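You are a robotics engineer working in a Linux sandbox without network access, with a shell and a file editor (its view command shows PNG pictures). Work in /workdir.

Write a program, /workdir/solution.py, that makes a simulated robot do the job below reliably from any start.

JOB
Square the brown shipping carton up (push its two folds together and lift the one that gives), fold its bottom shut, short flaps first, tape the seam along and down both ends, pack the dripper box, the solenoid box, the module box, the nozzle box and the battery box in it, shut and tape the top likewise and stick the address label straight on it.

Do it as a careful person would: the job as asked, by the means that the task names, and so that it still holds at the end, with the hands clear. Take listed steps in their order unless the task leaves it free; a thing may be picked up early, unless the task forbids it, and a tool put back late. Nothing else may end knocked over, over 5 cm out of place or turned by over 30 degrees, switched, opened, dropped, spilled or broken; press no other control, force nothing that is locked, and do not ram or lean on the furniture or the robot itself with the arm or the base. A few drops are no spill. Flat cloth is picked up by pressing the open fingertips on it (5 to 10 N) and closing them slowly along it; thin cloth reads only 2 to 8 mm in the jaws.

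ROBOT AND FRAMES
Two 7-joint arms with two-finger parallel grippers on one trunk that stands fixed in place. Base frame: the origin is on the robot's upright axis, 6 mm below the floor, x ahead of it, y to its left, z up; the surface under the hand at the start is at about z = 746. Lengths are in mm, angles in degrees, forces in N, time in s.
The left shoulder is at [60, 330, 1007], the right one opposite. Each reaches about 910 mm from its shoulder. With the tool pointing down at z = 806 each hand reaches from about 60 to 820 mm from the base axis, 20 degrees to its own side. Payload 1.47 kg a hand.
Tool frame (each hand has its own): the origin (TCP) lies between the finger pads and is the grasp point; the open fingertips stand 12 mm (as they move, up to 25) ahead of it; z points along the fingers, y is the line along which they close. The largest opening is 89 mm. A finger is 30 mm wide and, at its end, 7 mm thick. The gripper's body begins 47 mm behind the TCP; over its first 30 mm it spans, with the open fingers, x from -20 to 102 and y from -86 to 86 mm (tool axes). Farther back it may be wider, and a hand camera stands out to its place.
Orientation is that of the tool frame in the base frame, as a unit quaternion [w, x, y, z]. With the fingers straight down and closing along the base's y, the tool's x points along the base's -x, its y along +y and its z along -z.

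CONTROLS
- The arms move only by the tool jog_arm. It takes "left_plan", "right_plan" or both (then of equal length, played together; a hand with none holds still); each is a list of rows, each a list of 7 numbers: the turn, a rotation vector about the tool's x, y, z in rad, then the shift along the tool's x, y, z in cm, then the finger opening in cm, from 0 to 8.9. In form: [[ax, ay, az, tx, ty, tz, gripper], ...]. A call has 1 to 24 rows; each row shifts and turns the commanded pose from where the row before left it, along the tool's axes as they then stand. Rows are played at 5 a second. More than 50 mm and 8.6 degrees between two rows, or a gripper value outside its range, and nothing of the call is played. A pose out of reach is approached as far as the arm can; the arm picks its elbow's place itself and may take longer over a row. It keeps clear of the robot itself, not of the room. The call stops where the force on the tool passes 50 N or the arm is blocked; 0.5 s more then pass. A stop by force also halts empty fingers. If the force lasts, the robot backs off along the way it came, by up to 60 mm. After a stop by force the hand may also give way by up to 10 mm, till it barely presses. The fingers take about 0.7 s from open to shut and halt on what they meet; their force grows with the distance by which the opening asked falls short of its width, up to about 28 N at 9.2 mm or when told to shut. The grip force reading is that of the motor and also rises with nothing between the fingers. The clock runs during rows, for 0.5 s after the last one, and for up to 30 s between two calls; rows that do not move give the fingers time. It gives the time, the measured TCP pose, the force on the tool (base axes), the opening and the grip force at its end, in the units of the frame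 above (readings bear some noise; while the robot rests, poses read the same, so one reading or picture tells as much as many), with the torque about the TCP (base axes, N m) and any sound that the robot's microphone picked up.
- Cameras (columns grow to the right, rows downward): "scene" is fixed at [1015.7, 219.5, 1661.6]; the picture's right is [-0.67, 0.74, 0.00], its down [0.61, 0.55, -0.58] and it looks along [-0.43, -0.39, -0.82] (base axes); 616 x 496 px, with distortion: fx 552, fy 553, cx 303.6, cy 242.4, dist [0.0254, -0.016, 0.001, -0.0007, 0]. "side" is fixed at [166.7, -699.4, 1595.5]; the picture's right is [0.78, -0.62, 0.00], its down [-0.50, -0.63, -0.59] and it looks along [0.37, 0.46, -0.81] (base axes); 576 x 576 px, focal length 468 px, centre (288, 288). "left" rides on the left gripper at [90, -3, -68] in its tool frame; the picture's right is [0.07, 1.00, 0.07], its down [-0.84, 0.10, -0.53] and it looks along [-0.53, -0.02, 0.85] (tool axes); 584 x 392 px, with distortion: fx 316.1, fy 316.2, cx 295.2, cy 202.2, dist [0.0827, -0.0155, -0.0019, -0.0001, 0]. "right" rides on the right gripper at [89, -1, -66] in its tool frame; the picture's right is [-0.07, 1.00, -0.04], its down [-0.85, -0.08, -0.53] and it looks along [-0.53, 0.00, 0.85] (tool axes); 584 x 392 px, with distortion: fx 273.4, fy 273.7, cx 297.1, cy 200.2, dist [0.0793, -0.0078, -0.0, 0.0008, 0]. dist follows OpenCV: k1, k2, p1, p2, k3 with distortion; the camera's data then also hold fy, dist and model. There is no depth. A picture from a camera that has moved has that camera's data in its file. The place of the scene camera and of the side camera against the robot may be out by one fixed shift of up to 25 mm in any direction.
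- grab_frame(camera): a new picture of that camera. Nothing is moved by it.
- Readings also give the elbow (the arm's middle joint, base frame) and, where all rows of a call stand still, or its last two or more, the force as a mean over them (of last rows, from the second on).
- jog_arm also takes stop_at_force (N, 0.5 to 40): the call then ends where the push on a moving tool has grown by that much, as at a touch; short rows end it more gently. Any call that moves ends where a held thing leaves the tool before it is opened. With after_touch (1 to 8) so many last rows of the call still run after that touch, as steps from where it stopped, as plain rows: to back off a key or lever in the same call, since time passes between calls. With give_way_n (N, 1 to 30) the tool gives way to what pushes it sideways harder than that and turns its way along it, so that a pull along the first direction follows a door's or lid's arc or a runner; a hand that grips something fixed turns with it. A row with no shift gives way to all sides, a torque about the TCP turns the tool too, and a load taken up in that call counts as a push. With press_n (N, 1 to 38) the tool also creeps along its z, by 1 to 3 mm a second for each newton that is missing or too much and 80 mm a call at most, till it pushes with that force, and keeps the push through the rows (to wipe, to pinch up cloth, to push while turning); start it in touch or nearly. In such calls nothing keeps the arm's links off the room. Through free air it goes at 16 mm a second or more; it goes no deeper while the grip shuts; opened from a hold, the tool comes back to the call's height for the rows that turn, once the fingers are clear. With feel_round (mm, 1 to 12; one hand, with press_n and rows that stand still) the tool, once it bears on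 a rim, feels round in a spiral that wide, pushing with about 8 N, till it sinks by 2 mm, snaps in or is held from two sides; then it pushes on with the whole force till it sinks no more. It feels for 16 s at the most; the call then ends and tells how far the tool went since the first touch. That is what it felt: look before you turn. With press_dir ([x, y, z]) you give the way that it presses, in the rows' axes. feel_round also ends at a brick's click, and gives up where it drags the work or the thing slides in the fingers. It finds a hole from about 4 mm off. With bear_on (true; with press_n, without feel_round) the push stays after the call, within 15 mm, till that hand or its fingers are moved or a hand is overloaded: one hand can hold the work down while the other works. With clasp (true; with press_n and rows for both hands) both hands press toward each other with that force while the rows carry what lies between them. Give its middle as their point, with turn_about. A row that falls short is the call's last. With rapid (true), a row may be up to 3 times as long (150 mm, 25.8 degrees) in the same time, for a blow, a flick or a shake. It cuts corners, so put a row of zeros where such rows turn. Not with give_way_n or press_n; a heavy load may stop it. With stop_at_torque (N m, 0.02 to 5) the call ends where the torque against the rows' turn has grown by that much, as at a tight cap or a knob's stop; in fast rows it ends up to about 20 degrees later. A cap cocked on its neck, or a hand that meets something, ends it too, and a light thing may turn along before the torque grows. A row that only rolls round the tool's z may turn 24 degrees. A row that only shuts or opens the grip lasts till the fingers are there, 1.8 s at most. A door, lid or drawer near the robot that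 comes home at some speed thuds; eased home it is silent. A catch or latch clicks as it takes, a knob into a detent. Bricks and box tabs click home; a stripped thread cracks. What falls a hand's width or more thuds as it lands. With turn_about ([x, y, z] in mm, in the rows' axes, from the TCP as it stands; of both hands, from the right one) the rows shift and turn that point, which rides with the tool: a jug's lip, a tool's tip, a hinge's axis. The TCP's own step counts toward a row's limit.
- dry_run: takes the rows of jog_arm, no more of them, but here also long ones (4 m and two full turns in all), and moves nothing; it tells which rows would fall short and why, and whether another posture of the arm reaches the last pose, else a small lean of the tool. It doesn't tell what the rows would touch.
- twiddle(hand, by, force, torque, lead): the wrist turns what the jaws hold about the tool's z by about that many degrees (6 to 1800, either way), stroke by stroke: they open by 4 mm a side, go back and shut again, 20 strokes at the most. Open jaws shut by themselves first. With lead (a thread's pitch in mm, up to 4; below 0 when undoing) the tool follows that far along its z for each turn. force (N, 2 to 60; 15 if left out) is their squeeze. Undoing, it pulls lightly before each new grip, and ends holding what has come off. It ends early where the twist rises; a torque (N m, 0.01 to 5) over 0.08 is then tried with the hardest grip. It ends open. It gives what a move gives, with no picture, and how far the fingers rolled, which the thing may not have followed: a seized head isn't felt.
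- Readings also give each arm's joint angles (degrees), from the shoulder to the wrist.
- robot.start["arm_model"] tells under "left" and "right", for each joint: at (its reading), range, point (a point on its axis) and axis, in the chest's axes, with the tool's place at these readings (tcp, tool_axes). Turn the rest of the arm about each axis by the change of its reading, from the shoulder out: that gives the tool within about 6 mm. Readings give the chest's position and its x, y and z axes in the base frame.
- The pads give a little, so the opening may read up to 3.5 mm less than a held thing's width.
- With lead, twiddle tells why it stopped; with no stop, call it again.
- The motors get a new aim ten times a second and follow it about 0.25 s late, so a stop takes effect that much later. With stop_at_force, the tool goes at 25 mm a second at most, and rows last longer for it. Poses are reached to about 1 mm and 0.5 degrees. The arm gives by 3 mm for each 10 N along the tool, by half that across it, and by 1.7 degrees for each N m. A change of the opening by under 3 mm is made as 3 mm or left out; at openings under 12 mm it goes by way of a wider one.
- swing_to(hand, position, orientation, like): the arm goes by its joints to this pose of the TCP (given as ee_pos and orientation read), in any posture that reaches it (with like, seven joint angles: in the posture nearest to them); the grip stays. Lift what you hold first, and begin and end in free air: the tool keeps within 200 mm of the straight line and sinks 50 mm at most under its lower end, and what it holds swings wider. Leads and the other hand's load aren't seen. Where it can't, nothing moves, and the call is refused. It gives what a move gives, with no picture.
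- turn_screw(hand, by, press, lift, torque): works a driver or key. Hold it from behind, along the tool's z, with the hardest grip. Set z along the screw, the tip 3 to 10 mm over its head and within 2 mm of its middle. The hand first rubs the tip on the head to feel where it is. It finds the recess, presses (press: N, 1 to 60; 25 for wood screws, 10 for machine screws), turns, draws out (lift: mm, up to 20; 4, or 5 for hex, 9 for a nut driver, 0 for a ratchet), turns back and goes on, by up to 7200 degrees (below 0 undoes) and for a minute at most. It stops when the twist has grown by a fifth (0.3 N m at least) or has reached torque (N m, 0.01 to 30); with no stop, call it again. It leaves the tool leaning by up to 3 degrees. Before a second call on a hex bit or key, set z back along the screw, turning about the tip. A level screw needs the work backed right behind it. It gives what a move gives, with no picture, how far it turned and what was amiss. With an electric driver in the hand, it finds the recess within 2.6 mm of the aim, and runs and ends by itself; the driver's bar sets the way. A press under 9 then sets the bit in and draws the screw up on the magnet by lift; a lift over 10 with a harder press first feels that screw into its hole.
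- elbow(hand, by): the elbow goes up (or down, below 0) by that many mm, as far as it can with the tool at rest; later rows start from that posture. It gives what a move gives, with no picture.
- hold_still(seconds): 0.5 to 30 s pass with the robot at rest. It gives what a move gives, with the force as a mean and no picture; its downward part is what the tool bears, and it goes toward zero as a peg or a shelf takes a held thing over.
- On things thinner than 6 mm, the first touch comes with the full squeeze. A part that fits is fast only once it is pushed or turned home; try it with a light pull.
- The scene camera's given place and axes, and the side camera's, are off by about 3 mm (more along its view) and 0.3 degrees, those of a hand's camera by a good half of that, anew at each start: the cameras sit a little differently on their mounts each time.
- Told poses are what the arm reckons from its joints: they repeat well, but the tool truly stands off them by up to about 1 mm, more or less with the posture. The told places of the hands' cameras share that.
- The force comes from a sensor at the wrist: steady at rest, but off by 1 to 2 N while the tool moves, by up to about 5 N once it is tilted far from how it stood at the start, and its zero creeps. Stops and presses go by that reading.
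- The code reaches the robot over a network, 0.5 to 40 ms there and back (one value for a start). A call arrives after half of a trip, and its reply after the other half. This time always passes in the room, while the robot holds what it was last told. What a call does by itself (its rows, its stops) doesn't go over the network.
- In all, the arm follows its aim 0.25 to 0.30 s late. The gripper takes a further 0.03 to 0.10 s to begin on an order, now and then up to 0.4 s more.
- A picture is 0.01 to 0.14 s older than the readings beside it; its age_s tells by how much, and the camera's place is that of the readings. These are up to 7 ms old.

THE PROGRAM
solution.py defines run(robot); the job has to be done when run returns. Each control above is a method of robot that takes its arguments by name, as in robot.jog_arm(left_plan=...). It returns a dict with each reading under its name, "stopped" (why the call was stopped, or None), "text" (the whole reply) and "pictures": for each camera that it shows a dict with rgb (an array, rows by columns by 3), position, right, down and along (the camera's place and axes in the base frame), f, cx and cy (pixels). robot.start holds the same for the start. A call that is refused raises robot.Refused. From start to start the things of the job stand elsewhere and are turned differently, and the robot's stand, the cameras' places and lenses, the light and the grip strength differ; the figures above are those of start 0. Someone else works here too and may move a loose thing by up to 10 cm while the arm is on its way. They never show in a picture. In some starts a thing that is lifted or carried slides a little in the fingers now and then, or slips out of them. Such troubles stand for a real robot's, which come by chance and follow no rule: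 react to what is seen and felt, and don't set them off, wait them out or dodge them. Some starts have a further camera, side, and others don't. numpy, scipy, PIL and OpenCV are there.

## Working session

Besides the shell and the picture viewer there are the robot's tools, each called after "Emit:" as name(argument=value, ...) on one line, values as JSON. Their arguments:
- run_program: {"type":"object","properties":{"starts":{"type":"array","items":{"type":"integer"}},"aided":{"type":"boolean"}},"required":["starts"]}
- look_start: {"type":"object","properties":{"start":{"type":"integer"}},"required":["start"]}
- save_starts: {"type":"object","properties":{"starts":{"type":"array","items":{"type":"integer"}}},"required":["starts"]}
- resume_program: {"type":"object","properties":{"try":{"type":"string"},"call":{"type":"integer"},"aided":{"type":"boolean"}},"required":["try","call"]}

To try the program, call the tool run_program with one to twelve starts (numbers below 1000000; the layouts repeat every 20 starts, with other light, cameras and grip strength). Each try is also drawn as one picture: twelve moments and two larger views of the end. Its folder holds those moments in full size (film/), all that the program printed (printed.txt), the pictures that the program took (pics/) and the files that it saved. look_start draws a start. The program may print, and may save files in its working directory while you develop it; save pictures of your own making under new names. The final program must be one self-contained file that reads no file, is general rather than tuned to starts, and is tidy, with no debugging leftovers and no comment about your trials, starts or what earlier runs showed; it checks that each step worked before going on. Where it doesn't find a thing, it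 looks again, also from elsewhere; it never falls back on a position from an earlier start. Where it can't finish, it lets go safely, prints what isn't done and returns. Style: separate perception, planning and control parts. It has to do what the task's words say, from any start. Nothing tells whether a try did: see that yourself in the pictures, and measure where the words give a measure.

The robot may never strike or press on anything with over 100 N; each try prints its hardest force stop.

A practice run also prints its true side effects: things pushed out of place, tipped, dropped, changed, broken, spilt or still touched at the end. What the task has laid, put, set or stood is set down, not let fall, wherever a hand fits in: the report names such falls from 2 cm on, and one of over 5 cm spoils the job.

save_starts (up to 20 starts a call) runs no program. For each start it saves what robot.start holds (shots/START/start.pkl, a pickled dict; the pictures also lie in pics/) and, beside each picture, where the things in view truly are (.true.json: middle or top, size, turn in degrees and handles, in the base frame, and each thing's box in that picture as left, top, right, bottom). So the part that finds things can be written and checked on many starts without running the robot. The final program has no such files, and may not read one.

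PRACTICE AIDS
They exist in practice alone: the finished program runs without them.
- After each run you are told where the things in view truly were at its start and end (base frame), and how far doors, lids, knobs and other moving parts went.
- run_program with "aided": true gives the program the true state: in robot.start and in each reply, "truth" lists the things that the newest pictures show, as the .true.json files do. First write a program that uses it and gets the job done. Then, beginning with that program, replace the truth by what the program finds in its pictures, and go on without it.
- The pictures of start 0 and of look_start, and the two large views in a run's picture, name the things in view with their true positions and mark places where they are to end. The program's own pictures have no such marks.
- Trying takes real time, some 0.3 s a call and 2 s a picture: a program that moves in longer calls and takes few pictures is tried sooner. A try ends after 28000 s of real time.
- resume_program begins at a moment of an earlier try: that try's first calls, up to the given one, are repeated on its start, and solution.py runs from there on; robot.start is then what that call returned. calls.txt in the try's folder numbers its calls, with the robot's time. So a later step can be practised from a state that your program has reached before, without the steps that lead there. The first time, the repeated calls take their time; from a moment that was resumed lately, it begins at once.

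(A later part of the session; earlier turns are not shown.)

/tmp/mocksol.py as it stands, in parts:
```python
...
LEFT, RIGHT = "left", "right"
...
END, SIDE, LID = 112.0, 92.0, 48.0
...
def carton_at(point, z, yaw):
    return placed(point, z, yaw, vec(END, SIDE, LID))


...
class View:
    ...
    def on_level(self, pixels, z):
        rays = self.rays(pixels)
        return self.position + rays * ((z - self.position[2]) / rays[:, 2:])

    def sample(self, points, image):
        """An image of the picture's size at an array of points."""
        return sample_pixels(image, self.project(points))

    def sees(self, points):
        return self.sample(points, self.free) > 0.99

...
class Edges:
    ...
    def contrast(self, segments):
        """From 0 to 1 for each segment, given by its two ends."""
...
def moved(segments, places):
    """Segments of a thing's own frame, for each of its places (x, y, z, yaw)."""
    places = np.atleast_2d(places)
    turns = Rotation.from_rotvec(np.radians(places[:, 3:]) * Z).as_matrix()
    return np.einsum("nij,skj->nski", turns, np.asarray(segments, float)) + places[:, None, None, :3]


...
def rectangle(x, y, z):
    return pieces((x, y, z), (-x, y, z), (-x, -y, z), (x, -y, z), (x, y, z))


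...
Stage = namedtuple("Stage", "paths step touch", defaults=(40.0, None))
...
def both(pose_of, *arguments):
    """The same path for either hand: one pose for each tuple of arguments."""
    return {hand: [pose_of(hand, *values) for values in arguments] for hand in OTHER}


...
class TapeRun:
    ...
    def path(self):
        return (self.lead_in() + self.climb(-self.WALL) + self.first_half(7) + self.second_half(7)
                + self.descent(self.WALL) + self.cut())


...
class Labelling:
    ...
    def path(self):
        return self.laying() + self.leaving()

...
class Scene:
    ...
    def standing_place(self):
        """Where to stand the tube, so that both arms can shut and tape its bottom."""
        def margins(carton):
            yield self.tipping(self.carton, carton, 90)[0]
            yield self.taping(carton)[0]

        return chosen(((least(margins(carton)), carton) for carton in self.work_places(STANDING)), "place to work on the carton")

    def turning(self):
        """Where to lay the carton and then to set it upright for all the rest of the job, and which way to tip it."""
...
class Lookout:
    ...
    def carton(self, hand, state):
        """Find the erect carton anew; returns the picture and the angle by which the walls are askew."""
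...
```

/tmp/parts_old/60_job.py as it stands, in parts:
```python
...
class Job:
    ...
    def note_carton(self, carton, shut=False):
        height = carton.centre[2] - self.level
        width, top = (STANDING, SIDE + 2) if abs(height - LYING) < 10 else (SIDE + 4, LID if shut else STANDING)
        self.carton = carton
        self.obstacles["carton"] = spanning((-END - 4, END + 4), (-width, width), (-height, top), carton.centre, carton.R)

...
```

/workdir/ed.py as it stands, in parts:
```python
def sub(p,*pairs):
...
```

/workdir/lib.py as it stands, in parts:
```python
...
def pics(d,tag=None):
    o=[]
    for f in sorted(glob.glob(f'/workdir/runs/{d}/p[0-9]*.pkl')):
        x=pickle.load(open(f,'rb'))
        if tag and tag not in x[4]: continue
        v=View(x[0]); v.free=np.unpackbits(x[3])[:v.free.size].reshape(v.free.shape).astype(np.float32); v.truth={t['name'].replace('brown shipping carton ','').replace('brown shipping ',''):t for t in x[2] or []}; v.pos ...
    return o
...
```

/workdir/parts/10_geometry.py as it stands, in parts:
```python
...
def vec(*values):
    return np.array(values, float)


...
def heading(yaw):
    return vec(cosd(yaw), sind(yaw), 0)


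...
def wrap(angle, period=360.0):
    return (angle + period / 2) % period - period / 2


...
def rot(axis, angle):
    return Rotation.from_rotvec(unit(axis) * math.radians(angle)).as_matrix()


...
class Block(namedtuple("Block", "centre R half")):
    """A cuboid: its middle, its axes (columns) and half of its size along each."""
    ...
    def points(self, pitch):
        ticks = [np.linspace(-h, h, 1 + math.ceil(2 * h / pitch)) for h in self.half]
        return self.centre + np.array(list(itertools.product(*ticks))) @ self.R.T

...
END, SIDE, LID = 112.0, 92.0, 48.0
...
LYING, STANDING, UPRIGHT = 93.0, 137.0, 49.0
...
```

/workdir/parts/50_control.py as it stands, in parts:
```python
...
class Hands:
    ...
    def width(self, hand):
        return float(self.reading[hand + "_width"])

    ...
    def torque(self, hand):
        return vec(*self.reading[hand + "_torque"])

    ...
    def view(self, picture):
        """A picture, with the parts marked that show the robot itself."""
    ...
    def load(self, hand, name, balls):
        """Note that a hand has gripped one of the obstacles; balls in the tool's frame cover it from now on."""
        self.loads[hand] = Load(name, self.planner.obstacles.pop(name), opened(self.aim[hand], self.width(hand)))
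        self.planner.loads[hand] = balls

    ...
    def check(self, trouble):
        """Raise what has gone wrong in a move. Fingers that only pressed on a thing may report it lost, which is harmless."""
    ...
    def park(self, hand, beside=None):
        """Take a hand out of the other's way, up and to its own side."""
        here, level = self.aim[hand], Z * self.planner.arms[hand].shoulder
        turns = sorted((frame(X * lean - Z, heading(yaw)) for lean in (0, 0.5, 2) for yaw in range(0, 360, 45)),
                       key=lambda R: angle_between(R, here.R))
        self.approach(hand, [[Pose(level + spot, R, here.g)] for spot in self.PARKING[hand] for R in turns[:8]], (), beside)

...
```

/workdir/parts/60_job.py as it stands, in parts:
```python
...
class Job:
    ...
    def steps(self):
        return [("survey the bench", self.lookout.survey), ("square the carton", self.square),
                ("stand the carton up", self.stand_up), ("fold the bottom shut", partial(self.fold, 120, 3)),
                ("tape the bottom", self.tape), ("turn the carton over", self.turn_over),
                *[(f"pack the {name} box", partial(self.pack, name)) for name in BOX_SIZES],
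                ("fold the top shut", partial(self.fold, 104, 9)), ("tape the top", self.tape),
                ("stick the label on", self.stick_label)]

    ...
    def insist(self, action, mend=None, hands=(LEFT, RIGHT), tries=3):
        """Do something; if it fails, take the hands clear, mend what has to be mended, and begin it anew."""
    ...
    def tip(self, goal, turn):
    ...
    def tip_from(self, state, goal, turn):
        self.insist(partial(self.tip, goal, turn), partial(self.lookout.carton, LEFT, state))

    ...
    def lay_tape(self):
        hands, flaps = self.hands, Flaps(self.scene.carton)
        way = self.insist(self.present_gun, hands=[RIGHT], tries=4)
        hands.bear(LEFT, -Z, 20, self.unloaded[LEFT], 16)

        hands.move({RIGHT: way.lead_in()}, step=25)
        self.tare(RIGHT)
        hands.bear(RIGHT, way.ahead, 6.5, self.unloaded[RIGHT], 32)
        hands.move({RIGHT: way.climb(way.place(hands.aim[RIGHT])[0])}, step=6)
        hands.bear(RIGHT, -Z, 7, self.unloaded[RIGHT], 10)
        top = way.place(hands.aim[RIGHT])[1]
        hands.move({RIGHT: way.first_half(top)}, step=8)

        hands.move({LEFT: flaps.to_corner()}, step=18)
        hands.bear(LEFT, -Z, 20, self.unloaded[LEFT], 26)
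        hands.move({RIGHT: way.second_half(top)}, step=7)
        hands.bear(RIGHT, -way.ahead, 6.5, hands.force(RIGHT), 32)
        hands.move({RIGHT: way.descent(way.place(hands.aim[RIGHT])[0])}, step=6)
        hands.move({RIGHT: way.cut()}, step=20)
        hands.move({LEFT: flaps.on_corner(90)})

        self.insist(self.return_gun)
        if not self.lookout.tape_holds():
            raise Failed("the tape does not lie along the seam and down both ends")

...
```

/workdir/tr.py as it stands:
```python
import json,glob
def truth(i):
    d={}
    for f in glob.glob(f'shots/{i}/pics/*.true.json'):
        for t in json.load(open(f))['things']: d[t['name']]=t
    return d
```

```bash
cd /workdir && cat > t_att.py <<'EOF'
from lib import *
import sys
out={}
for v in pics('05[4-7]_*','carton'):
    T=v.truth; st='tube' if 'open_up' in v.tag else 'stand' if 'stand_up' in v.tag else 'open' if 'turn_over' in v.tag else 'taped' if 'tape_holds' in v.tag else None
    if '056' not in v.file and 'start56' in v.file and ('turn_over' in v.tag or 'packed' in v.tag): st='lying'
    if not st or 'carton' not in T: continue
    f=vec(*T['carton']['centre']); yaw=-80+wrap(T['carton']['yaw']+80,180)
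    if st in('tube','lying'): c=f+Z*91; top=SIDE
    else:
        m=v.on_level([[290,150]],f[2]+90)[0]; n=heading(yaw+90); c=f+n*91*np.sign((m-f)@n); top=LID if st=='taped' else STANDING
    P=Block(c+Z*top+(heading(yaw+90)*44 if st=='lying' else 0),rot(Z,yaw),vec(95,75,0)).points(5); P=P[v.sees(P)]
    L=v.sample(P,cv2.blur(v.tones[...,0],(5,5)))
    out.setdefault(st,[]).append(round(float(np.subtract(*np.percentile(L,(85,15)))),2))
for k,x in out.items(): print(k,sorted(x))
EOF
python3 t_att.py; grep -n '^[A-Z_, ]* = ' parts/10_geometry.py parts/22_things.py | cut -c1-170
```

```text
tube [0.04, 0.04, 0.05, 0.05, 0.05]
stand [0.35, 0.38, 0.39, 0.42, 0.46, 0.46, 0.47, 0.67, 0.73, 0.76, 0.77, 0.9]
taped [0.17, 0.17, 0.19, 0.19, 0.19, 0.2, 0.21, 0.22, 0.22, 0.22, 0.23, 0.23, 0.23, 0.24, 0.25, 0.26, 0.27, 0.29, 0.31, 0.32, 0.34, 0.35, 0.36, 0.37, 0.38, 0.39]
open [0.67, 0.78, 0.8, 0.8, 0.84, 0.86, 0.87, 0.89, 0.89, 0.92, 0.95]
lying [0.13, 0.42, 0.42, 0.42, 0.42]
parts/10_geometry.py:24:LEFT, RIGHT = "left", "right"
parts/10_geometry.py:25:OTHER = {LEFT: RIGHT, RIGHT: LEFT}
parts/10_geometry.py:26:OUTWARD = {LEFT: -1, RIGHT: 1}
parts/10_geometry.py:27:X, Y, Z = np.eye(3)
parts/10_geometry.py:28:WIDE = 89.0
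parts/10_geometry.py:187:END, SIDE, LID = 112.0, 92.0, 48.0
parts/10_geometry.py:188:FLAP, SHORT_HINGE, LONG_HINGE = 90.0, 42.0, 46.0
parts/10_geometry.py:189:LYING, STANDING, UPRIGHT = 93.0, 137.0, 49.0
parts/10_geometry.py:190:FLAT_HALF, TAPE = vec(201, 137, 6), 24.0
parts/10_geometry.py:194:GUN_HALF, GUN_GRIP, GUN_ROLL, GUN_ROLLER = vec(154, 63, 29), vec(-58, 16.5, 0), vec(38, -9, 0), vec(143, 52, 0)
parts/10_geometry.py:195:GUN_PIVOT, GUN_REST = vec(-40, 16.5, 18), 46
parts/10_geometry.py:198:LABEL_HALF, FEEDER_HALF, LABEL_BEND = vec(57, 45.5, 0.2), vec(59, 60, 37.5), 38.0
parts/10_geometry.py:200:BOX_SIZES = {"dripper": vec(80, 50, 40), "solenoid": vec(75, 44, 44), "module": vec(70, 45, 34),
parts/10_geometry.py:219:    R = gun.R @ rot(Y, -droop)
parts/22_things.py:1:COLOURS = {"dripper": (-0.45, 0.42), "solenoid": (0.68, 0.12), "module": (-0.45, 0.02), "nozzle": (-0.28, -0.40),
parts/22_things.py:137:        R = rot(Z, x[2]) @ rot(X, 180)
```

```bash
cd /workdir; cat ed.py; cat > /tmp/e.py <<'EOF'
import sys; sys.path.insert(0,'/workdir')
from ed import sub
sub('40',
 ('''        Stage(both(clasp, (0, first, -7)), 6),
        Stage(both(clasp, (0, first + 10, -7), *[(share, high, -7) for share in np.linspace(0, 1, 16)], (1, last + 7, -7)), 15),
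        Stage(both(clasp, (1, last - 10, -7)), 3, 2),''',
  '''        Stage(both(clasp, (0, first)), 6),
        Stage(both(clasp, (0, first + 10), *[(share, high) for share in np.linspace(0, 1, 16)], (1, last + 8)), 26),
        Stage(both(clasp, (1, last - 10)), 3, 2),'''),
 ('def clasp(hand, share, z, gap):', 'def clasp(hand, share, z, gap=-10):'))
sub('24',
 ('''def carton_edges(state, skew):''', '''MOUTH = {"mouth away": 1, "mouth near": -1}     # the carton on its side, with one end taped


def carton_edges(state, skew):'''),
 ('''    elif state == "open":
''', '''    elif state in MOUTH:
        segments = rectangle(END - 2, SIDE, SIDE) + MOUTH[state] * (STANDING - SIDE) * Y
    elif state == "open":
'''),
 ('''def fit_carton(view, state, guess):''', '''def shows_hollow(view, segments):
    """Whether the highest of some edges ring a hollow, whose walls differ in shade, rather than a plain face."""
    rim = segments[segments[:, :, 2].min(1) > segments[..., 2].max() - 1, 0]
    points = np.vstack([rim + (rim.mean(0) - rim) * share for share in np.linspace(0.15, 0.9, 6)])
    shades = view.sample(points, cv2.blur(view.tones[..., 0], (5, 5)))[view.sees(points)]
    return len(shades) > 0 and np.ptp(np.percentile(shades, (15, 85))) > 0.24


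def fit_carton(view, state, guess):'''),
 ('''        quality = fine.contrast(segments(best))[seen].mean() if seen.mean() > 0.55 else 0
''', '''        likely = seen.mean() > 0.55 and (state != "open" or shows_hollow(view, segments(best)))
        quality = fine.contrast(segments(best))[seen].mean() if likely else 0
'''))
sub('50', ('''not in trouble or self.width(hand) < load.grasp.g - 3:''', '''not in trouble or max(self.width(hand), 6) < load.grasp.g - 3:'''),
 ('''    def torque(self, hand):
        return vec(*self.reading[hand + "_torque"])

''', ''))
sub('60',
 (('    def tip_from(self', '    # ---- shutting and taping'), '''    def tip_from(self, state, goal, turn, check=None):
        """Tip the carton; if it gets away or falls back as it was, find it again."""
        scene, height = self.scene, self.scene.carton.centre[2]

        def action():
            self.tip(goal, turn)
            if check:
                check()

        def mend():
            scene.note_carton(carton_at(scene.carton.centre, height, scene.carton.yaw), state == "taped")
            self.lookout.carton(LEFT, state)

        self.insist(action, mend)

    def stand_up(self):
        self.tip_from("tube", self.scene.standing_place(), 90, partial(self.lookout.carton, RIGHT, "open"))

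    def look_in(self):
        self.hands.park(RIGHT)
        self.lookout.carton(LEFT, "open")

    def turn_over(self):
        lying, upright, turn = self.scene.turning()
        self.tip_from("taped", lying, turn)
        self.tip_from("mouth away" if turn < 0 else "mouth near", upright, turn, self.look_in)

'''))
EOF
python3 /tmp/e.py; grep -n 'shutting and taping' parts/60_job.py; cat > t_att.py <<'EOF'
from lib import *
out={}
for v in pics('05[4-7]_*','carton'):
    T=v.truth; st='tube' if 'open_up' in v.tag else 'stand' if 'stand_up' in v.tag else 'open' if 'turn_over' in v.tag else 'packed' if 'packed' in v.tag else None
    if 'start56' in v.file and ('turn_over' in v.tag or 'packed' in v.tag): st='lying'
    if not st or 'carton' not in T: continue
    f=vec(*T['carton']['centre']); yaw=-80+wrap(T['carton']['yaw']+80,180)
    if st in('tube','lying'): c=f+Z*91
    else:
        m=v.on_level([[290,150]],f[2]+90)[0]; n=heading(yaw+90); c=f+n*91*np.sign((m-f)@n)
    S=moved(carton_edges({'tube':'tube','lying':'mouth away'}.get(st,'open'),0),(*c,yaw))[0]
    rim = S[S[:, :, 2].min(1) > S[..., 2].max() - 1, 0]; P=np.vstack([rim + (rim.mean(0) - rim) * s for s in np.linspace(0.15, 0.9, 6)])
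    L=v.sample(P,cv2.blur(v.tones[...,0],(5,5)))[v.sees(P)]
    out.setdefault(st,[]).append(round(float(np.ptp(np.percentile(L,(85,15)))),2))
    if st=='lying' and 'turn_over' in v.tag:
        g=carton_at((465,-105),c[2],-80); r=fit_carton(v,'mouth away',g); print(c,r[0].centre,r[0].yaw,fit_carton.q); print(fit_carton(v,'open',carton_at((465,-105),c[2]-44,-80)),fit_carton.q)
for k,x in out.items(): print(k,sorted(x)[:8],max(x))
EOF
python3 t_att.py
```

```text
def sub(p,*pairs):
    import glob
    p=p if '/' in p else glob.glob('/workdir/parts/'+p+'*')[0]; s=open(p).read()
    for a,b in pairs:
        if isinstance(a,tuple):
            i=s.index(a[0]); j=s.index(a[1],i) if a[1] else len(s); s=s[:i]+b+s[j:]
        else:
            assert a in s,a; s=s.replace(a,b)
    open(p,'w').write(s)
159:    # ---- shutting and taping ----
[ 439. -113.  829.] [ 439.3 -106.9  829. ] -80.13253018900299 [np.float64(0.7301195497118946)]
None [0, 0]
tube [0.03, 0.03, 0.03, 0.05, 0.05] 0.05
stand [0.29, 0.3, 0.32, 0.34, 0.41, 0.46, 0.46, 0.71] 1.02
open [0.64, 0.69, 0.7, 0.74, 0.75, 0.77, 0.8, 0.81] 0.89
packed [0.59, 0.6, 0.61, 0.61, 0.63, 0.63, 0.65, 0.66] 0.95
lying [0.1, 0.1, 0.14, 0.14, 0.14] 0.14
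```

```bash
cd /workdir && sed -i 's/(15, 85))) > 0.24/(15, 85))) > 0.18/' parts/24_carton.py && N=3 ./mk 16 2 && ./b ""
```

```text
--- 16 == #283 cpu13 stick the label on  S  19 ([465, -105], -80) 0s; U 17 ([465, -105], -80) 1s; l-62,50; l-64,-37; l61,52; l21,-22; l21,-23;
--- 2 == #292 cpu16 stick the label on  S  23 ([480, -165], -80) 1s; U 15 ([480, -165], -80) 1s; l-62,50; l-63,-37; l60,52; room for the n 12 [] 0s; l21,-8; l21,-9;
```

Emit:
run_program(starts=[58,59,40,41], aided=true)

```text
start 58: the program ran to its end; ended at 230 s after 99 calls; force stops 0; side effects: none; picture: runs/061_start58/film.png
truly, at the start (base frame, mm): brown shipping carton middle [560.0, -305.0, 734.0], turned -108.0 degrees; dripper box middle [434.0, 7.0, 752.0], turned 85.0 degrees; brown shipping carton inside top [523.0, -293.0, 826.0], turned -108.0 degrees; solenoid box middle [522.0, 0.0, 754.0], turned -86.0 degrees; module box middle [542.0, 174.0, 749.0], turned -106.0 degrees; nozzle box middle [539.0, -108.0, 747.0], turned 141.0 degrees; battery box middle [409.0, -92.0, 743.0], turned -88.0 degrees; address label middle [700.0, -69.0, 808.0], turned -112.0 degrees; brown shipping carton back bottom flap middle [419.0, -449.0, 744.0], turned to 0.0 degrees (shut 90.0, open 0.0); brown shipping carton left bottom flap middle [483.0, -259.0, 741.0], turned to 0.0 degrees (shut 90.0, open 0.0); brown shipping carton front bottom flap middle [473.0, -277.0, 734.0], turned to 0.0 degrees (shut 90.0, open 0.0); brown shipping carton right bottom flap middle [417.0, -469.0, 737.0], turned to -0.0 degrees (shut 90.0, open 0.0); brown shipping carton back wall middle [506.0, -476.0, 744.0], turned to 178.0 degrees (shut 90.0, open 0.0); brown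 shipping carton left wall middle [566.0, -285.0, 741.0], turned to 2.0 degrees (shut 90.0, open 0.0); brown shipping carton right wall middle [500.0, -496.0, 737.0], turned to 2.0 degrees (shut 90.0, open 0.0); label feeder middle [724.0, -79.0, 770.0], turned -112.0 degrees
truly, at the end (base frame, mm): brown shipping carton middle [344.0, -323.0, 869.0], turned -87.0 degrees; dripper box middle [434.0, 7.0, 752.0], turned 85.0 degrees; brown shipping carton inside top [436.0, -318.0, 908.0], turned -87.0 degrees; solenoid box middle [522.0, 0.0, 754.0], turned -86.0 degrees; module box middle [542.0, 174.0, 749.0], turned -106.0 degrees; nozzle box middle [539.0, -108.0, 747.0], turned 141.0 degrees; battery box middle [409.0, -92.0, 743.0], turned -88.0 degrees; address label middle [700.0, -69.0, 808.0], turned -112.0 degrees; brown shipping carton left bottom flap middle [433.0, -246.0, 929.0], turned to 65.7 degrees (shut 90.0, open 0.0); brown shipping carton right bottom flap middle [439.0, -386.0, 928.0], turned to 67.2 degrees (shut 90.0, open 0.0); brown shipping carton back bottom flap middle [527.0, -309.0, 960.0], turned to 0.1 degrees (shut 90.0, open 0.0); brown shipping carton front bottom flap middle [345.0, -323.0, 960.0], turned to 0.8 degrees (shut 90.0, open 0.0); brown shipping carton left wall middle [430.0, -204.0, 869.0], turned to 90.9 degrees (shut 90.0, open 0.0); brown shipping carton right wall middle [442.0, -428.0, 869.0], turned to 90.9 degrees (shut 90.0, open 0.0); brown shipping carton back wall middle [527.0, -309.0, 869.0], turned to 89.1 degrees (shut 90.0, open 0.0); brown shipping carton left top flap middle [430.0, -204.0, 781.0], turned to -0.0 degrees (shut 90.0, open 0.0)
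truly, parts that move: brown shipping carton back bottom flap turns from 90 (shut) to 0 (open) degrees: 0 at the start, 0 to 0.1 on the way, 0.1 at the end; brown shipping carton left bottom flap turns from 90 (shut) to 0 (open) degrees: 0 at the start, 0 to 114.6 on the way, 65.7 at the end; brown shipping carton front bottom flap turns from 90 (shut) to 0 (open) degrees: 0 at the start, 0 to 0.9 on the way, 0.8 at the end; brown shipping carton right bottom flap turns from 90 (shut) to 0 (open) degrees: -0 at the start, -0.6 to 117 on the way, 67.2 at the end; brown shipping carton back wall turns from 90 (shut) to 0 (open) degrees: 178 at the start, 45 to 178 on the way, 89.1 at the end; brown shipping carton left wall turns from 90 (shut) to 0 (open) degrees: 2 at the start, 2 to 135 on the way, 90.9 at the end; brown shipping carton right wall turns from 90 (shut) to 0 (open) degrees: 2 at the start, 2 to 135 on the way, 90.9 at the end; brown shipping carton back top flap turns from 90 (shut) to 0 (open) degrees: 0 at the start, 0 to 0.8 on the way, 0.8 at the end
#13 survey ben;   chose room to square 18 ([473.0, -368.0], -108) 9s
  chose room to square 18 ([499.0, -351.0], -88) 1s
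  fit tube [0.83] [-4.8  5.4] [ 3.3 -4.8]
#70 square car;   chose place to work  5 ([435.0, -315.0], -85) 27s
#85 stand cart; #97 NOWAY left fold_long fold 1 now [ 39.  22.  17.  82.   9.  56. -37.] 24.0
why: first pose unreachable [ 530.4 -233.2 1061.4]
EXC fold:2142 > fold_long:2119 > _approach:2438 > approach:1737 NoWay('the left arm finds no clear way') #97
#99 end, real 312s cpu 53s

start 59: the program ran to its end; ended at 831 s after 496 calls; force stops 0; side effects: none; picture: runs/061_start59/film.png
truly, at the start (base frame, mm): brown shipping carton middle [513.0, -2.0, 739.0], turned -57.0 degrees; dripper box middle [422.0, 332.0, 757.0], turned -93.0 degrees; brown shipping carton inside top [480.0, -24.0, 831.0], turned -57.0 degrees; solenoid box middle [538.0, 336.0, 759.0], turned -45.0 degrees; module box middle [296.0, 354.0, 754.0], turned -122.0 degrees; nozzle box middle [410.0, 243.0, 752.0], turned 85.0 degrees; battery box middle [334.0, 189.0, 748.0], turned -95.0 degrees; address label middle [659.0, 276.0, 812.0], turned -105.0 degrees; brown shipping carton left bottom flap middle [429.0, -34.0, 746.0], turned to 0.0 degrees (shut 90.0, open 0.0); brown shipping carton front bottom flap middle [437.0, -53.0, 739.0], turned to 0.0 degrees (shut 90.0, open 0.0); brown shipping carton left wall middle [502.0, 14.0, 746.0], turned to 2.0 degrees (shut 90.0, open 0.0); brown shipping carton back bottom flap middle [536.0, -203.0, 749.0], turned to 0.0 degrees (shut 90.0, open 0.0); brown shipping carton left top flap middle [575.0, 63.0, 746.0], turned to 0.0 degrees (shut 90.0, open 0.0); brown shipping carton front top flap middle [590.0, 48.0, 739.0], turned to 0.0 degrees (shut 90.0, open 0.0); brown shipping carton back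 wall middle [612.0, -153.0, 749.0], turned to 178.0 degrees (shut 90.0, open 0.0); brown shipping carton right bottom flap middle [551.0, -218.0, 742.0], turned to -0.0 degrees (shut 90.0, open 0.0)
truly, at the end (base frame, mm): brown shipping carton middle [543.0, -158.0, 784.0], turned -84.0 degrees; dripper box middle [493.0, -103.0, 765.0], turned 95.0 degrees; brown shipping carton inside top [451.0, -167.0, 745.0], turned -84.0 degrees; solenoid box middle [514.0, -223.0, 767.0], turned -84.0 degrees; module box middle [403.0, -199.0, 761.0], turned 95.0 degrees; nozzle box middle [420.0, -127.0, 759.0], turned 98.0 degrees; battery box middle [422.0, -123.0, 786.0], turned 97.0 degrees; address label middle [408.0, -171.0, 832.0], turned -175.0 degrees; brown shipping carton back top flap middle [405.0, -170.0, 830.0], turned to 90.2 degrees (shut 90.0, open 0.0); brown shipping carton left top flap middle [444.0, -101.0, 826.0], turned to 89.9 degrees (shut 90.0, open 0.0); brown shipping carton front top flap middle [497.0, -163.0, 830.0], turned to 90.2 degrees (shut 90.0, open 0.0); brown shipping carton right top flap middle [458.0, -232.0, 826.0], turned to 89.9 degrees (shut 90.0, open 0.0); brown shipping carton left wall middle [440.0, -55.0, 784.0], turned to 90.4 degrees (shut 90.0, open 0.0); brown shipping carton back wall middle [360.0, -175.0, 784.0], turned to 89.6 degrees (shut 90.0, open 0.0); brown shipping carton left bottom flap middle [444.0, -101.0, 743.0], turned to 89.7 degrees (shut 90.0, open 0.0); brown shipping carton back bottom flap middle [405.0, -170.0, 739.0], turned to 90.0 degrees (shut 90.0, open 0.0)
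truly, parts that move: brown shipping carton left bottom flap turns from 90 (shut) to 0 (open) degrees: 0 at the start, 0 to 115.9 on the way, 89.7 at the end; brown shipping carton front bottom flap turns from 90 (shut) to 0 (open) degrees: 0 at the start, 0 to 90.3 on the way, 90 at the end; brown shipping carton left wall turns from 90 (shut) to 0 (open) degrees: 2 at the start, 2 to 135 on the way, 90.4 at the end; brown shipping carton back bottom flap turns from 90 (shut) to 0 (open) degrees: 0 at the start, -0.4 to 90.3 on the way, 90 at the end; brown shipping carton left top flap turns from 90 (shut) to 0 (open) degrees: 0 at the start, 0 to 98.3 on the way, 89.9 at the end; brown shipping carton front top flap turns from 90 (shut) to 0 (open) degrees: 0 at the start, -1.4 to 90.3 on the way, 90.2 at the end; brown shipping carton back wall turns from 90 (shut) to 0 (open) degrees: 178 at the start, 45 to 178 on the way, 89.6 at the end; brown shipping carton right bottom flap turns from 90 (shut) to 0 (open) degrees: -0 at the start, -0.1 to 117.1 on the way, 89.7 at the end
#16 survey ben;   chose room to square 20 ([482.0, -115.0], -77) 1s
  fit tube [0.8] [-11.3  -4.1] [-1.3 -5.4]
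#51 square car;   chose place to work  18 ([480.0, -165.0], -80) 1s
#66 stand cart; #108 fold botto;   gun [0.3 0.  5.8]
#155 {'heard': 'snap'}
#172 tape botto;   chose room to turn t 20 ([450.0, -165.0], -85) 3s
#200 turn carto; #223 pack dripp; #251 pack solen; #266 REFUSED swing_to it found no way there; nothing moved
#278 pack modul;   chose way to take th 7 [] 0s
  chose room for the n 7 [] 0s
#299 pack nozzl;   close battery -187 [10.4 18.5] 8
trying again: the battery box has been moved
  chose room for the b 12 [] 0s
#335 pack batte; #375 fold top s; #425 {'heard': 'snap'}
#442 tape top; #494 stick labe; #496 end, real 1178s cpu 36s

start 40: the program ran to its end; ended at 819 s after 477 calls; force stops 0; side effects: none; picture: runs/061_start40/film.png
truly, at the start (base frame, mm): brown shipping carton middle [554.0, -223.0, 748.0], turned -100.0 degrees; dripper box middle [459.0, -5.0, 765.0], turned 74.0 degrees; brown shipping carton inside top [515.0, -216.0, 840.0], turned -100.0 degrees; solenoid box middle [717.0, 179.0, 767.0], turned -53.0 degrees; module box middle [593.0, 73.0, 762.0], turned 146.0 degrees; nozzle box middle [610.0, -58.0, 760.0], turned 171.0 degrees; battery box middle [484.0, 100.0, 757.0], turned 109.0 degrees; address label middle [750.0, -39.0, 821.0], turned -84.0 degrees; brown shipping carton left bottom flap middle [471.0, -188.0, 755.0], turned to 0.0 degrees (shut 90.0, open 0.0); brown shipping carton front bottom flap middle [464.0, -207.0, 748.0], turned to 0.0 degrees (shut 90.0, open 0.0); brown shipping carton back bottom flap middle [433.0, -384.0, 758.0], turned to 0.0 degrees (shut 90.0, open 0.0); brown shipping carton left wall middle [557.0, -203.0, 755.0], turned to 2.0 degrees (shut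 90.0, open 0.0); brown shipping carton right bottom flap middle [434.0, -405.0, 751.0], turned to -0.0 degrees (shut 90.0, open 0.0); brown shipping carton back wall middle [523.0, -400.0, 758.0], turned to 178.0 degrees (shut 90.0, open 0.0); brown shipping carton right wall middle [520.0, -420.0, 751.0], turned to 2.0 degrees (shut 90.0, open 0.0); brown shipping carton left top flap middle [644.0, -218.0, 755.0], turned to 0.0 degrees (shut 90.0, open 0.0)
truly, at the end (base frame, mm): brown shipping carton middle [575.0, -222.0, 794.0], turned -85.0 degrees; dripper box middle [523.0, -163.0, 772.0], turned -87.0 degrees; brown shipping carton inside top [483.0, -230.0, 754.0], turned -85.0 degrees; solenoid box middle [538.0, -255.0, 774.0], turned -83.0 degrees; module box middle [443.0, -295.0, 769.0], turned 96.0 degrees; nozzle box middle [446.0, -175.0, 767.0], turned 96.0 degrees; battery box middle [447.0, -183.0, 792.0], turned -84.0 degrees; address label middle [440.0, -238.0, 841.0], turned -174.0 degrees; brown shipping carton back top flap middle [437.0, -232.0, 839.0], turned to 90.2 degrees (shut 90.0, open 0.0); brown shipping carton left top flap middle [476.0, -163.0, 836.0], turned to 89.9 degrees (shut 90.0, open 0.0); brown shipping carton front top flap middle [529.0, -226.0, 839.0], turned to 90.2 degrees (shut 90.0, open 0.0); brown shipping carton right top flap middle [490.0, -295.0, 836.0], turned to 89.9 degrees (shut 90.0, open 0.0); brown shipping carton left wall middle [473.0, -118.0, 794.0], turned to 90.7 degrees (shut 90.0, open 0.0); brown shipping carton back wall middle [391.0, -236.0, 794.0], turned to 89.3 degrees (shut 90.0, open 0.0); brown shipping carton left bottom flap middle [476.0, -163.0, 752.0], turned to 89.7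 degrees (shut 90.0, open 0.0); brown shipping carton back bottom flap middle [437.0, -232.0, 748.0], turned to 90.0 degrees (shut 90.0, open 0.0)
truly, parts that move: brown shipping carton left bottom flap turns from 90 (shut) to 0 (open) degrees: 0 at the start, 0 to 114.7 on the way, 89.7 at the end; brown shipping carton front bottom flap turns from 90 (shut) to 0 (open) degrees: 0 at the start, 0 to 90.3 on the way, 90 at the end; brown shipping carton back bottom flap turns from 90 (shut) to 0 (open) degrees: 0 at the start, -1.2 to 90.3 on the way, 90 at the end; brown shipping carton left wall turns from 90 (shut) to 0 (open) degrees: 2 at the start, 2 to 135 on the way, 90.7 at the end; brown shipping carton right bottom flap turns from 90 (shut) to 0 (open) degrees: -0 at the start, -0.3 to 117.1 on the way, 89.7 at the end; brown shipping carton back wall turns from 90 (shut) to 0 (open) degrees: 178 at the start, 45 to 178 on the way, 89.3 at the end; brown shipping carton right wall turns from 90 (shut) to 0 (open) degrees: 2 at the start, 2 to 135 on the way, 90.7 at the end; brown shipping carton left top flap turns from 90 (shut) to 0 (open) degrees: 0 at the start, 0 to 97.9 on the way, 89.9 at the end
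#14 survey ben;   fit tube [0.79] [ -6.1 -37.5] [-12.5  -4. ]
#31 square car;   chose place to work  16 ([480.0, -225.0], -85) 0s
  fit open [0.82] [-1.  4.] [-1.3 -0.3]
#43 stand cart; #92 fold botto;   gun [-1.3  1.1  4.9]
#138 {'heard': 'snap'}
#158 tape botto;   chose room to turn t 19 ([480.0, -225.0], -85) 1s
  fit open [0.79] [4.1 2.5] [0.3 1.4]
#190 turn carto; #210 pack dripp;   chose room for the s 14 [] 0s
#237 pack solen; #264 pack modul;   chose room for the n 11 [] 0s
#289 pack nozzl; #314 pack batte; #314 NOWAY left approach_both _approach_both 1 now [-15. -25.  11. 119.   5.  86. -95.] 62.0
why left 52 [  5.  27.  51.  91. -17.  63. -26.] self 126 {'other': (52, 7, 19, 6, 8)} slack 78 J 4 jump 5 bend 91 lost 0 / 14
#354 fold top s; #397 {'heard': 'snap'}
#414 tape top; #475 stick labe; #477 end, real 1164s cpu 35s

start 41: the program ran to its end; ended at 639 s after 319 calls; force stops 0; side effects: none; picture: runs/061_start41/film.png
truly, at the start (base frame, mm): brown shipping carton middle [401.0, -197.0, 737.0], turned -103.0 degrees; dripper box middle [300.0, -6.0, 754.0], turned 99.0 degrees; brown shipping carton inside top [363.0, -188.0, 829.0], turned -103.0 degrees; solenoid box middle [373.0, -3.0, 756.0], turned 80.0 degrees; module box middle [399.0, 205.0, 751.0], turned 153.0 degrees; nozzle box middle [310.0, 227.0, 749.0], turned -1.0 degrees; battery box middle [580.0, -64.0, 746.0], turned 138.0 degrees; address label middle [575.0, 93.0, 810.0], turned -90.0 degrees; brown shipping carton back top flap middle [450.0, -392.0, 747.0], turned to 0.0 degrees (shut 90.0, open 0.0); label feeder middle [601.0, 94.0, 773.0], turned -90.0 degrees; brown shipping carton front top flap middle [490.0, -217.0, 737.0], turned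 to 0.0 degrees (shut 90.0, open 0.0); brown shipping carton left top flap middle [491.0, -197.0, 744.0], turned to 0.0 degrees (shut 90.0, open 0.0); leaflet middle [797.0, -275.0, 868.0], turned -90.0 degrees; brown shipping carton back wall middle [361.0, -372.0, 747.0], turned to 178.0 degrees (shut 90.0, open 0.0); brown shipping carton left wall middle [406.0, -177.0, 744.0], turned to 2.0 degrees (shut 90.0, open 0.0); red tape gun middle [454.0, -586.0, 764.0], turned -35.0 degrees
truly, at the end (base frame, mm): brown shipping carton middle [543.0, -248.0, 782.0], turned -86.0 degrees; dripper box middle [498.0, -193.0, 762.0], turned -86.0 degrees; brown shipping carton inside top [451.0, -254.0, 743.0], turned -86.0 degrees; solenoid box middle [426.0, -197.0, 763.0], turned -85.0 degrees; module box middle [403.0, 259.0, 751.0], turned 151.0 degrees; nozzle box middle [310.0, 227.0, 749.0], turned -1.0 degrees; battery box middle [580.0, -64.0, 746.0], turned 138.0 degrees; address label middle [575.0, 93.0, 810.0], turned -90.0 degrees; label feeder middle [601.0, 94.0, 773.0], turned -90.0 degrees; brown shipping carton left top flap middle [444.0, -146.0, 870.0], turned to -0.0 degrees (shut 90.0, open 0.0); brown shipping carton left wall middle [444.0, -146.0, 782.0], turned to 88.0 degrees (shut 90.0, open 0.0)
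truly, parts that move: brown shipping carton back top flap turns from 90 (shut) to 0 (open) degrees: 0 at the start, -0.2 to 1.5 on the way, 1.5 at the end; brown shipping carton front top flap turns from 90 (shut) to 0 (open) degrees: 0 at the start, 0 to 1.3 on the way, 0.6 at the end; brown shipping carton left top flap turns from 90 (shut) to 0 (open) degrees: 0 at the start, 0 to 0 on the way, -0 at the end; brown shipping carton back wall turns from 90 (shut) to 0 (open) degrees: 178 at the start, 45 to 178 on the way, 92 at the end; brown shipping carton left wall turns from 90 (shut) to 0 (open) degrees: 2 at the start, 2 to 135 on the way, 88 at the end; brown shipping carton left bottom flap turns from 90 (shut) to 0 (open) degrees: 0 at the start, 0 to 116.9 on the way, 89.9 at the end; brown shipping carton front bottom flap turns from 90 (shut) to 0 (open) degrees: 0 at the start, 0 to 90.3 on the way, 90.2 at the end; brown shipping carton right top flap turns from 90 (shut) to 0 (open) degrees: -0 at the start, -0 to 0.9 on the way, 0.9 at the end
#25 survey ben;   chose room to square 23 ([362.0, -282.0], -103) 23s
  fit tube [0.82] [-3.2 -2.1] [-3. -5.]
#61 square car;   chose place to work  15 ([405.0, -195.0], -85) 1s
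  fit open [0.79] [0.9 3.4] [0.7 2. ]
#74 stand cart;   fit shut [0.82] [ 1.1 -1.6] [0.1 2.3]
#116 fold botto; #134 swing posture off by 15
#135 swing posture off by 47
#137 swing posture off by 27
#141 swing posture off by 16
#142 swing posture off by 18
#142 NOWAY right present_gun insist 1 now [  47.  -70.  -33.  141.  -51.   63. -159.] 53.0
why right 27 [  60.  -77.  -34.  139.  -61.   75. -152.] self 69 {'other': (37, 29, 27, 0, 9)} slack 23 J 7 jump 9 bend 90 lost 0 / 43
trying again: the right arm finds no clear way
#172 {'heard': 'snap, rip'}
#175 {'heard': 'snap'}
  fit taped [0.78] [1.8 0.3] [0.4 2.1]
#194 tape botto;   chose room to turn t 21 ([450.0, -255.0], -85) 15s
  fit open [0.82] [3.4 2.2] [-1.  -2.2]
#228 turn carto; #254 pack dripp;   fit open [0.83] [-1.8 -0.6] [-0.2 -2.1]
#281 pack solen; trying again: the fingers have come down on something at the module box
#297 NOWAY left picture pictures 24 now [  8.  -3.  -7.  52.  -1. 131. -89.] 54.0
why left -18 [ 172.   24. -175.  142.   28.   67. -106.] self 150 {'other': (-18, 0, 19, 0, 14)} slack 0 J 3 jump 0 bend 142 lost 0 / 1
#302 NOWAY left park reach 32 now [ 18. -66.  39. 160.   3.  57.  38.] 21.0
why left -77 [-108.  -94.   30.  135.   73.  122.  -61.] self 129 {'other': (-77, 0, 26, 1, 10)} slack 22 J 2 jump 0 bend 135 lost 0 / 1
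trying again: the left arm finds no clear way
#309 NOWAY left park reach 32 now [ 47. -24.  38. 165. 138. -51. -12.] 24.0
why left -56 [ 101.   36. -136.  116. -138.  -71. -175.] self 14 {'other': (-56, 0, 12, 0, 10)} slack 0 J 7 jump 0 bend 116 lost 0 / 1
trying again: the left arm finds no clear way
#313 NOWAY left park reach 32 now [ 47. -24.  39. 166. 138. -52. -11.] 23.0
why left -56 [ 101.   36. -136.  116. -138.  -71. -175.] self 14 {'other': (-56, 0, 12, 0, 10)} slack 0 J 7 jump 0 bend 116 lost 0 / 1
trying again: the left arm finds no clear way
#317 NOWAY left park reach 32 now [ 47. -24.  39. 165. 138. -52. -11.] 24.0
why left -56 [ 101.   36. -136.  116. -138.  -71. -175.] self 14 {'other': (-56, 0, 12, 0, 10)} slack 0 J 7 jump 0 bend 116 lost 0 / 1
EXC pack:2262 > insist:1974 > bring_in:2252 > take_box:2244 > lift_box:2220 > reach:1752 > park:1744 > _approach:2438 > approach:1737 NoWay('the left arm finds no clear way') #317
#319 end, real 850s cpu 120s
```

```bash
cd /workdir && cat parts/30_planning.py
```

```text
# ======================================================================================
# PLANNING
# ======================================================================================

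class Arm:
    """Kinematics and bulk of one arm. Every method works on many postures at once."""

    HAND_BALLS = np.array([
        (0, -28, -68, 25), (0, 28, -68, 25), (0, -20, -112, 33), (0, 20, -112, 33), (-42, 0, -101, 22),
        (0, 0, -160, 46), (0, 0, -210, 42), (0, 0, -260, 46), (92, 0, -83, 19), (60, 0, -106, 10)], float)
    ARM_RADII = vec(65, 62, 65, 60, 50, 52, 50, 48, 58, 54, 50)

    def __init__(self, model, chest):
        self.rest = vec(*model["at"])
        self.limits = np.array(model["range"], float)
        self.points = np.array(model["point"], float) + chest
        self.axes = np.array([unit(a) for a in model["axis"]])
        self.tcp = vec(*model["tcp"]) + chest
        self.tool = Rotation.from_matrix(np.array(model["tool_axes"]).T).as_matrix()
        self.skew = [np.cross(np.eye(3), a) for a in self.axes]
        self.shoulder = self.points[0]
        spread = np.random.default_rng(0).uniform(-1, 1, (72, 7))
        self.seeds = np.vstack([self.rest, vec(0, 0, 0, 110, 0, 50, 0) + spread * vec(130, 70, 130, 50, 150, 90, 160)])

    def forward(self, q):
        """TCP, tool axes, and each joint's point and axis."""
        R = np.broadcast_to(np.eye(3), q.shape[:-1] + (3, 3))
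        t = np.zeros(q.shape[:-1] + (3,))
        angles = np.radians(q - self.rest)[..., None, None]
        points, axes = [], []
        for i, K in enumerate(self.skew):
            points.append(R @ self.points[i] + t)
            axes.append(R @ self.axes[i])
            a = angles[..., i, :, :]
            R = R @ (np.eye(3) + np.sin(a) * K + (1 - np.cos(a)) * (K @ K))
            t = points[-1] - R @ self.points[i]
        return R @ self.tcp + t, R @ self.tool, np.stack(points, -2), np.stack(axes, -2)

    def converge(self, q, pose, rounds):
        """Move postures to a pose by the least joint motion, as the robot's own control does."""
        for _ in range(rounds):
            p, R, points, axes = self.forward(q)
            error = np.hstack([(pose.p - p) / 300, Rotation.from_matrix(pose.R @ R.transpose(0, 2, 1)).as_rotvec()])
            size = np.linalg.norm(error, axis=1)
            if size.max() < 2e-3:
                break
            error *= np.minimum(1, 0.4 / np.maximum(size, 1e-9))[:, None]
            Jt = np.concatenate([np.cross(axes, p[:, None] - points) / 300, axes], 2)
            change = Jt @ np.linalg.solve(Jt.transpose(0, 2, 1) @ Jt + 1e-3 * np.eye(6), error[..., None])
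            q = np.clip(q + np.degrees(change[..., 0]), self.limits[:, 0], self.limits[:, 1])
        return q, size < 6e-3

    def postures(self, pose, near):
        """A spread of different postures that reach a pose."""
        q, good = self.converge(np.vstack([near, self.seeds]), pose, 40)
        q = q[good]
        return q[np.sort(np.unique(np.round(q / 12), axis=0, return_index=True)[1])]

    def follow(self, q, rows):
        """The postures along the rows from each starting posture, and whether each got through."""
        trail, good = [], np.ones(len(q), bool)
        for pose in rows:
            q = q.copy()
            if good.any():
                q[good], good[good.copy()] = self.converge(q[good], pose, 5)
            trail.append(q)
        return np.stack(trail, 1), good

    def balls(self, q, opening, load=None):
        """Centres and radii of balls that cover the arm, the hand and what it carries."""
        p, R, points, axes = self.forward(q)
        shoulder, upper, elbow, wrist = (points[..., i, :] for i in (0, 2, 3, 4))
        along = axes[..., 4, :] * np.sign(np.sum(axes[..., 4, :] * (wrist - elbow), -1, keepdims=True))
        at_elbow, at_wrist = elbow + 55 * axes[..., 3, :], wrist + 55 * axes[..., 5, :]
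        arm = np.stack([(shoulder + upper) / 2, upper * .8 + shoulder * .2, at_elbow, elbow - 25 * axes[..., 3, :],
                        at_elbow * .6 + (wrist - 210 * along) * .4, wrist - 275 * along, wrist - 185 * along,
                        at_wrist - 95 * along, at_wrist, wrist, p - 270 * R[..., 2]], -2)
        fingers = [(0, side * (opening / 2 + 4), tip_reach(opening) - back, 13) for side in (-1, 1) for back in (14, 38)]
        knuckles = [(0, side * (40 + opening * .38), -46 - opening * .2, 13) for side in (-1, 1)]
        local = np.vstack([self.HAND_BALLS, knuckles, fingers] + ([] if load is None else [load]))
        hand = p[..., None, :] + local[:, :3] @ np.swapaxes(R, -1, -2)
        return np.concatenate([arm, hand], -2), np.concatenate([self.ARM_RADII, local[:, 3]])

    def self_clearance(self, centres, radii):
        """Gap between the hand and the arm's own column, upper arm and forearm."""
        n = len(self.ARM_RADII)
        gaps = np.linalg.norm(centres[..., n:, None, :] - centres[..., None, :n - 4, :], axis=-1)
        gaps = (gaps - radii[n:, None] - radii[None, :n - 4]).min((-1, -2))
        offset = centres[..., n - 5:, :] - self.shoulder
        offset[..., 2] = np.maximum(offset[..., 2], 0)
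        return np.minimum(gaps, (np.linalg.norm(offset, axis=-1) - radii[n - 5:] - 85).min(-1))


class Bulk(namedtuple("Bulk", "centres radii late", defaults=(False,))):
    """The balls of an arm in one or more postures; if `late`, they count only at the end of a path."""

    def padded(self, by):
        return self._replace(radii=self.radii + by)


class MotionPlanner:
    """Chooses postures and ways that keep the arms within their ranges and off the room.

    `other` is the bulk of the other arm. `touched` names the obstacles, or the other hand,
    that the hand itself is meant to come close to; the arm still keeps off them.
    """

    def __init__(self, start):
        chest = vec(*start["chest position"])
        self.arms = {hand: Arm(start["arm_model"][hand], chest) for hand in OTHER}
        self.obstacles = {"mast": Block(chest, np.eye(3), vec(40, 40, 900))}
        self.loads = {LEFT: None, RIGHT: None}

    def supposing(self, loads=(), **obstacles):
        """A planner for a later time, when loads and obstacles have changed; None stands for a thing that is gone."""
        later = copy.copy(self)
        later.loads = {**self.loads, **dict(loads)}
        later.obstacles = {name: block for name, block in {**self.obstacles, **obstacles}.items() if block}
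        return later

    def mind_wall(self, bulk):
        """An arm has touched something. If that can have been the wall, the wall is nearer than it seemed."""
        wall = self.obstacles["wall"]
        gap = (wall.distance(bulk.centres) - bulk.radii).min()
        if gap < 30:
            self.obstacles["wall"] = wall._replace(half=wall.half + max(gap + 4, 0))

    @staticmethod
    def rows(path, start=None):
        return densify({0: start or path[0]}, {0: path}, 35, 8)[0]

    def bulk(self, hand, postures, opening):
        few = postures[np.unique(np.linspace(0, len(postures) - 1, 7).astype(int))]
        return Bulk(*self.arms[hand].balls(few, opening, self.loads[hand]))

    def clearance(self, hand, q, opening, other=None, touched=()):
        arm, links = self.arms[hand], len(Arm.ARM_RADII)
        centres, radii = arm.balls(q, opening, self.loads[hand])
        gap = arm.self_clearance(centres, radii)
        for theirs in [] if other is None else other.centres:
            apart = distance.cdist(centres.reshape(-1, 3), theirs).reshape(centres.shape[:-1] + (len(theirs),))
            if OTHER[hand] in touched:
                apart[..., links:, links:] = np.inf
            gap = np.minimum(gap, (apart - radii[:, None] - other.radii).min((-1, -2)))
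        for name, block in self.obstacles.items():
            count = links if name in touched else None
            gap = np.minimum(gap, (block.distance(centres[..., :count, :]) - radii[:count]).min(-1))
        return gap

    def rate(self, hand, starts, rows, other=None, touched=()):
        """Score the rows as played from each starting posture; above zero means safe."""
        arm = self.arms[hand]
        trail, good = arm.follow(starts, rows)
        score = np.full(len(starts), -1e3)
        if good.any():
            q = trail[good]
            gap = self.clearance(hand, q, rows[-1].g, None if other and other.late else other, touched).min(1)
            gap = np.minimum(gap, self.clearance(hand, q[:, -1], rows[-1].g, other, touched))
            slack = np.minimum(q - arm.limits[:, 0], arm.limits[:, 1] - q).min((1, 2))
            jump = np.abs(np.diff(np.concatenate([starts[good, None], q], 1), axis=1)).max((1, 2))
            bend = q[..., 3].min(1)
            score[good] = np.min([gap, 1.5 * (slack - 4), 2.5 * (26 - jump), bend - 32], 0)
        return score, trail

    def straight_way(self, hand, q, here, path, other, beside, touched):
        """Poses that lead from here to the start of a path without a change of posture, or None."""
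        for rise in (None, 0, 90):
            top = max(here.p[2], path[0].p[2]) + (rise or 0)
            way = [pose._replace(p=at_height(pose.p, top)) for pose in (here, path[0]) if rise is not None] + path[:1]
            score, trail = self.rate(hand, q[None], self.rows(way, here), other)
            if score[0] > 10:
                return way if self.rate(hand, trail[:, -1], self.rows(path), beside, touched)[0][0] > 10 else None
        return None

    def joint_way(self, hand, start, goal, opening, other):
        """Postures that lead from start to goal by straight moves of the joints, or None."""
        arm = self.arms[hand]
        ends = self.clearance(hand, np.array([start, goal]), opening, other)

        def clear(a, b, gap_a, gap_b):
            t = np.linspace(0, 1, 25)
            q = a[..., None, :] + (b - a)[..., None, :] * t[:, None]
            wanted = np.minimum(20, np.minimum(gap_a - 2 + 60 * t, gap_b - 2 + 60 * (1 - t)))
            return (self.clearance(hand, q, opening, other) >= wanted).all(-1)

        if ends[1] < min(12, self.clearance(hand, goal, opening) - 1):
            return None
        if clear(start, goal, *ends):
            return [goal]
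        random = np.random.default_rng(0)
        for spread in (15, 30, 50, 80):
            via = start + (goal - start) * random.uniform(0, 1, (120, 1)) + random.normal(0, spread, (120, 7))
            via = np.clip(via, arm.limits[:, 0] + 8, arm.limits[:, 1] - 8)
            via = via[(self.clearance(hand, via, opening, other) > 25) & (via[:, 3] > 40)]
            if len(via):
                via = via[clear(start, via, ends[0], 99) & clear(via, goal, 99, ends[1])]
            if len(via):
                length = np.linalg.norm(via - start, axis=1) + np.linalg.norm(via - goal, axis=1)
                return [via[length.argmin()], goal]
        return None

    def best_trails(self, hand, path, near, other=None, touched=()):
        """The series of postures in which a path can be played, the best first, with their scores."""
        arm = self.arms[hand]
        starts = arm.postures(path[0], near)
        if not len(starts):
            return [], []
        score, trail = self.rate(hand, starts, self.rows(path), other, touched)
        elbow = arm.forward(trail)[2][..., 3, 2].min(1) - arm.shoulder[2]
        merit = np.minimum(score, 25) + elbow / 25 - np.abs(starts - near)[:, :6].sum(1) / 45
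        order = [i for i in np.argsort(-merit) if score[i] > 0]
        return trail[order], score[order]

    def expected_bulk(self, hand, path, near, touched):
        """The room that an arm will most likely take up on a path."""
        trails = self.best_trails(hand, path, near, None, touched)[0]
        return self.bulk(hand, trails[0], path[-1].g) if len(trails) else None

    def pairing(self, holding, working, near, touched):
        """The margin, and the right arm's bulk, with which it works while the left stays at the end of its path."""
        ends, scores = self.best_trails(LEFT, holding, self.arms[LEFT].rest, None, touched)
        best = 0, None
        for trail, score in zip(*self.best_trails(RIGHT, working, near, None, touched)) if len(ends) else ():
            if min(score, 18) > best[0]:
                bulk = Bulk(*self.arms[RIGHT].balls(trail, 0, self.loads[RIGHT]), late=True)
                margin = min(score, np.minimum(scores, self.clearance(LEFT, ends[:, -1], 0, bulk, touched)).max())
                best = max(best, (margin, bulk), key=score_of)
        return best

    def margin(self, hand, path, touched=()):
        """How safely an arm could play a path in its best posture."""
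        return max(self.best_trails(hand, path, self.arms[hand].rest, None, touched)[1], default=0)
```

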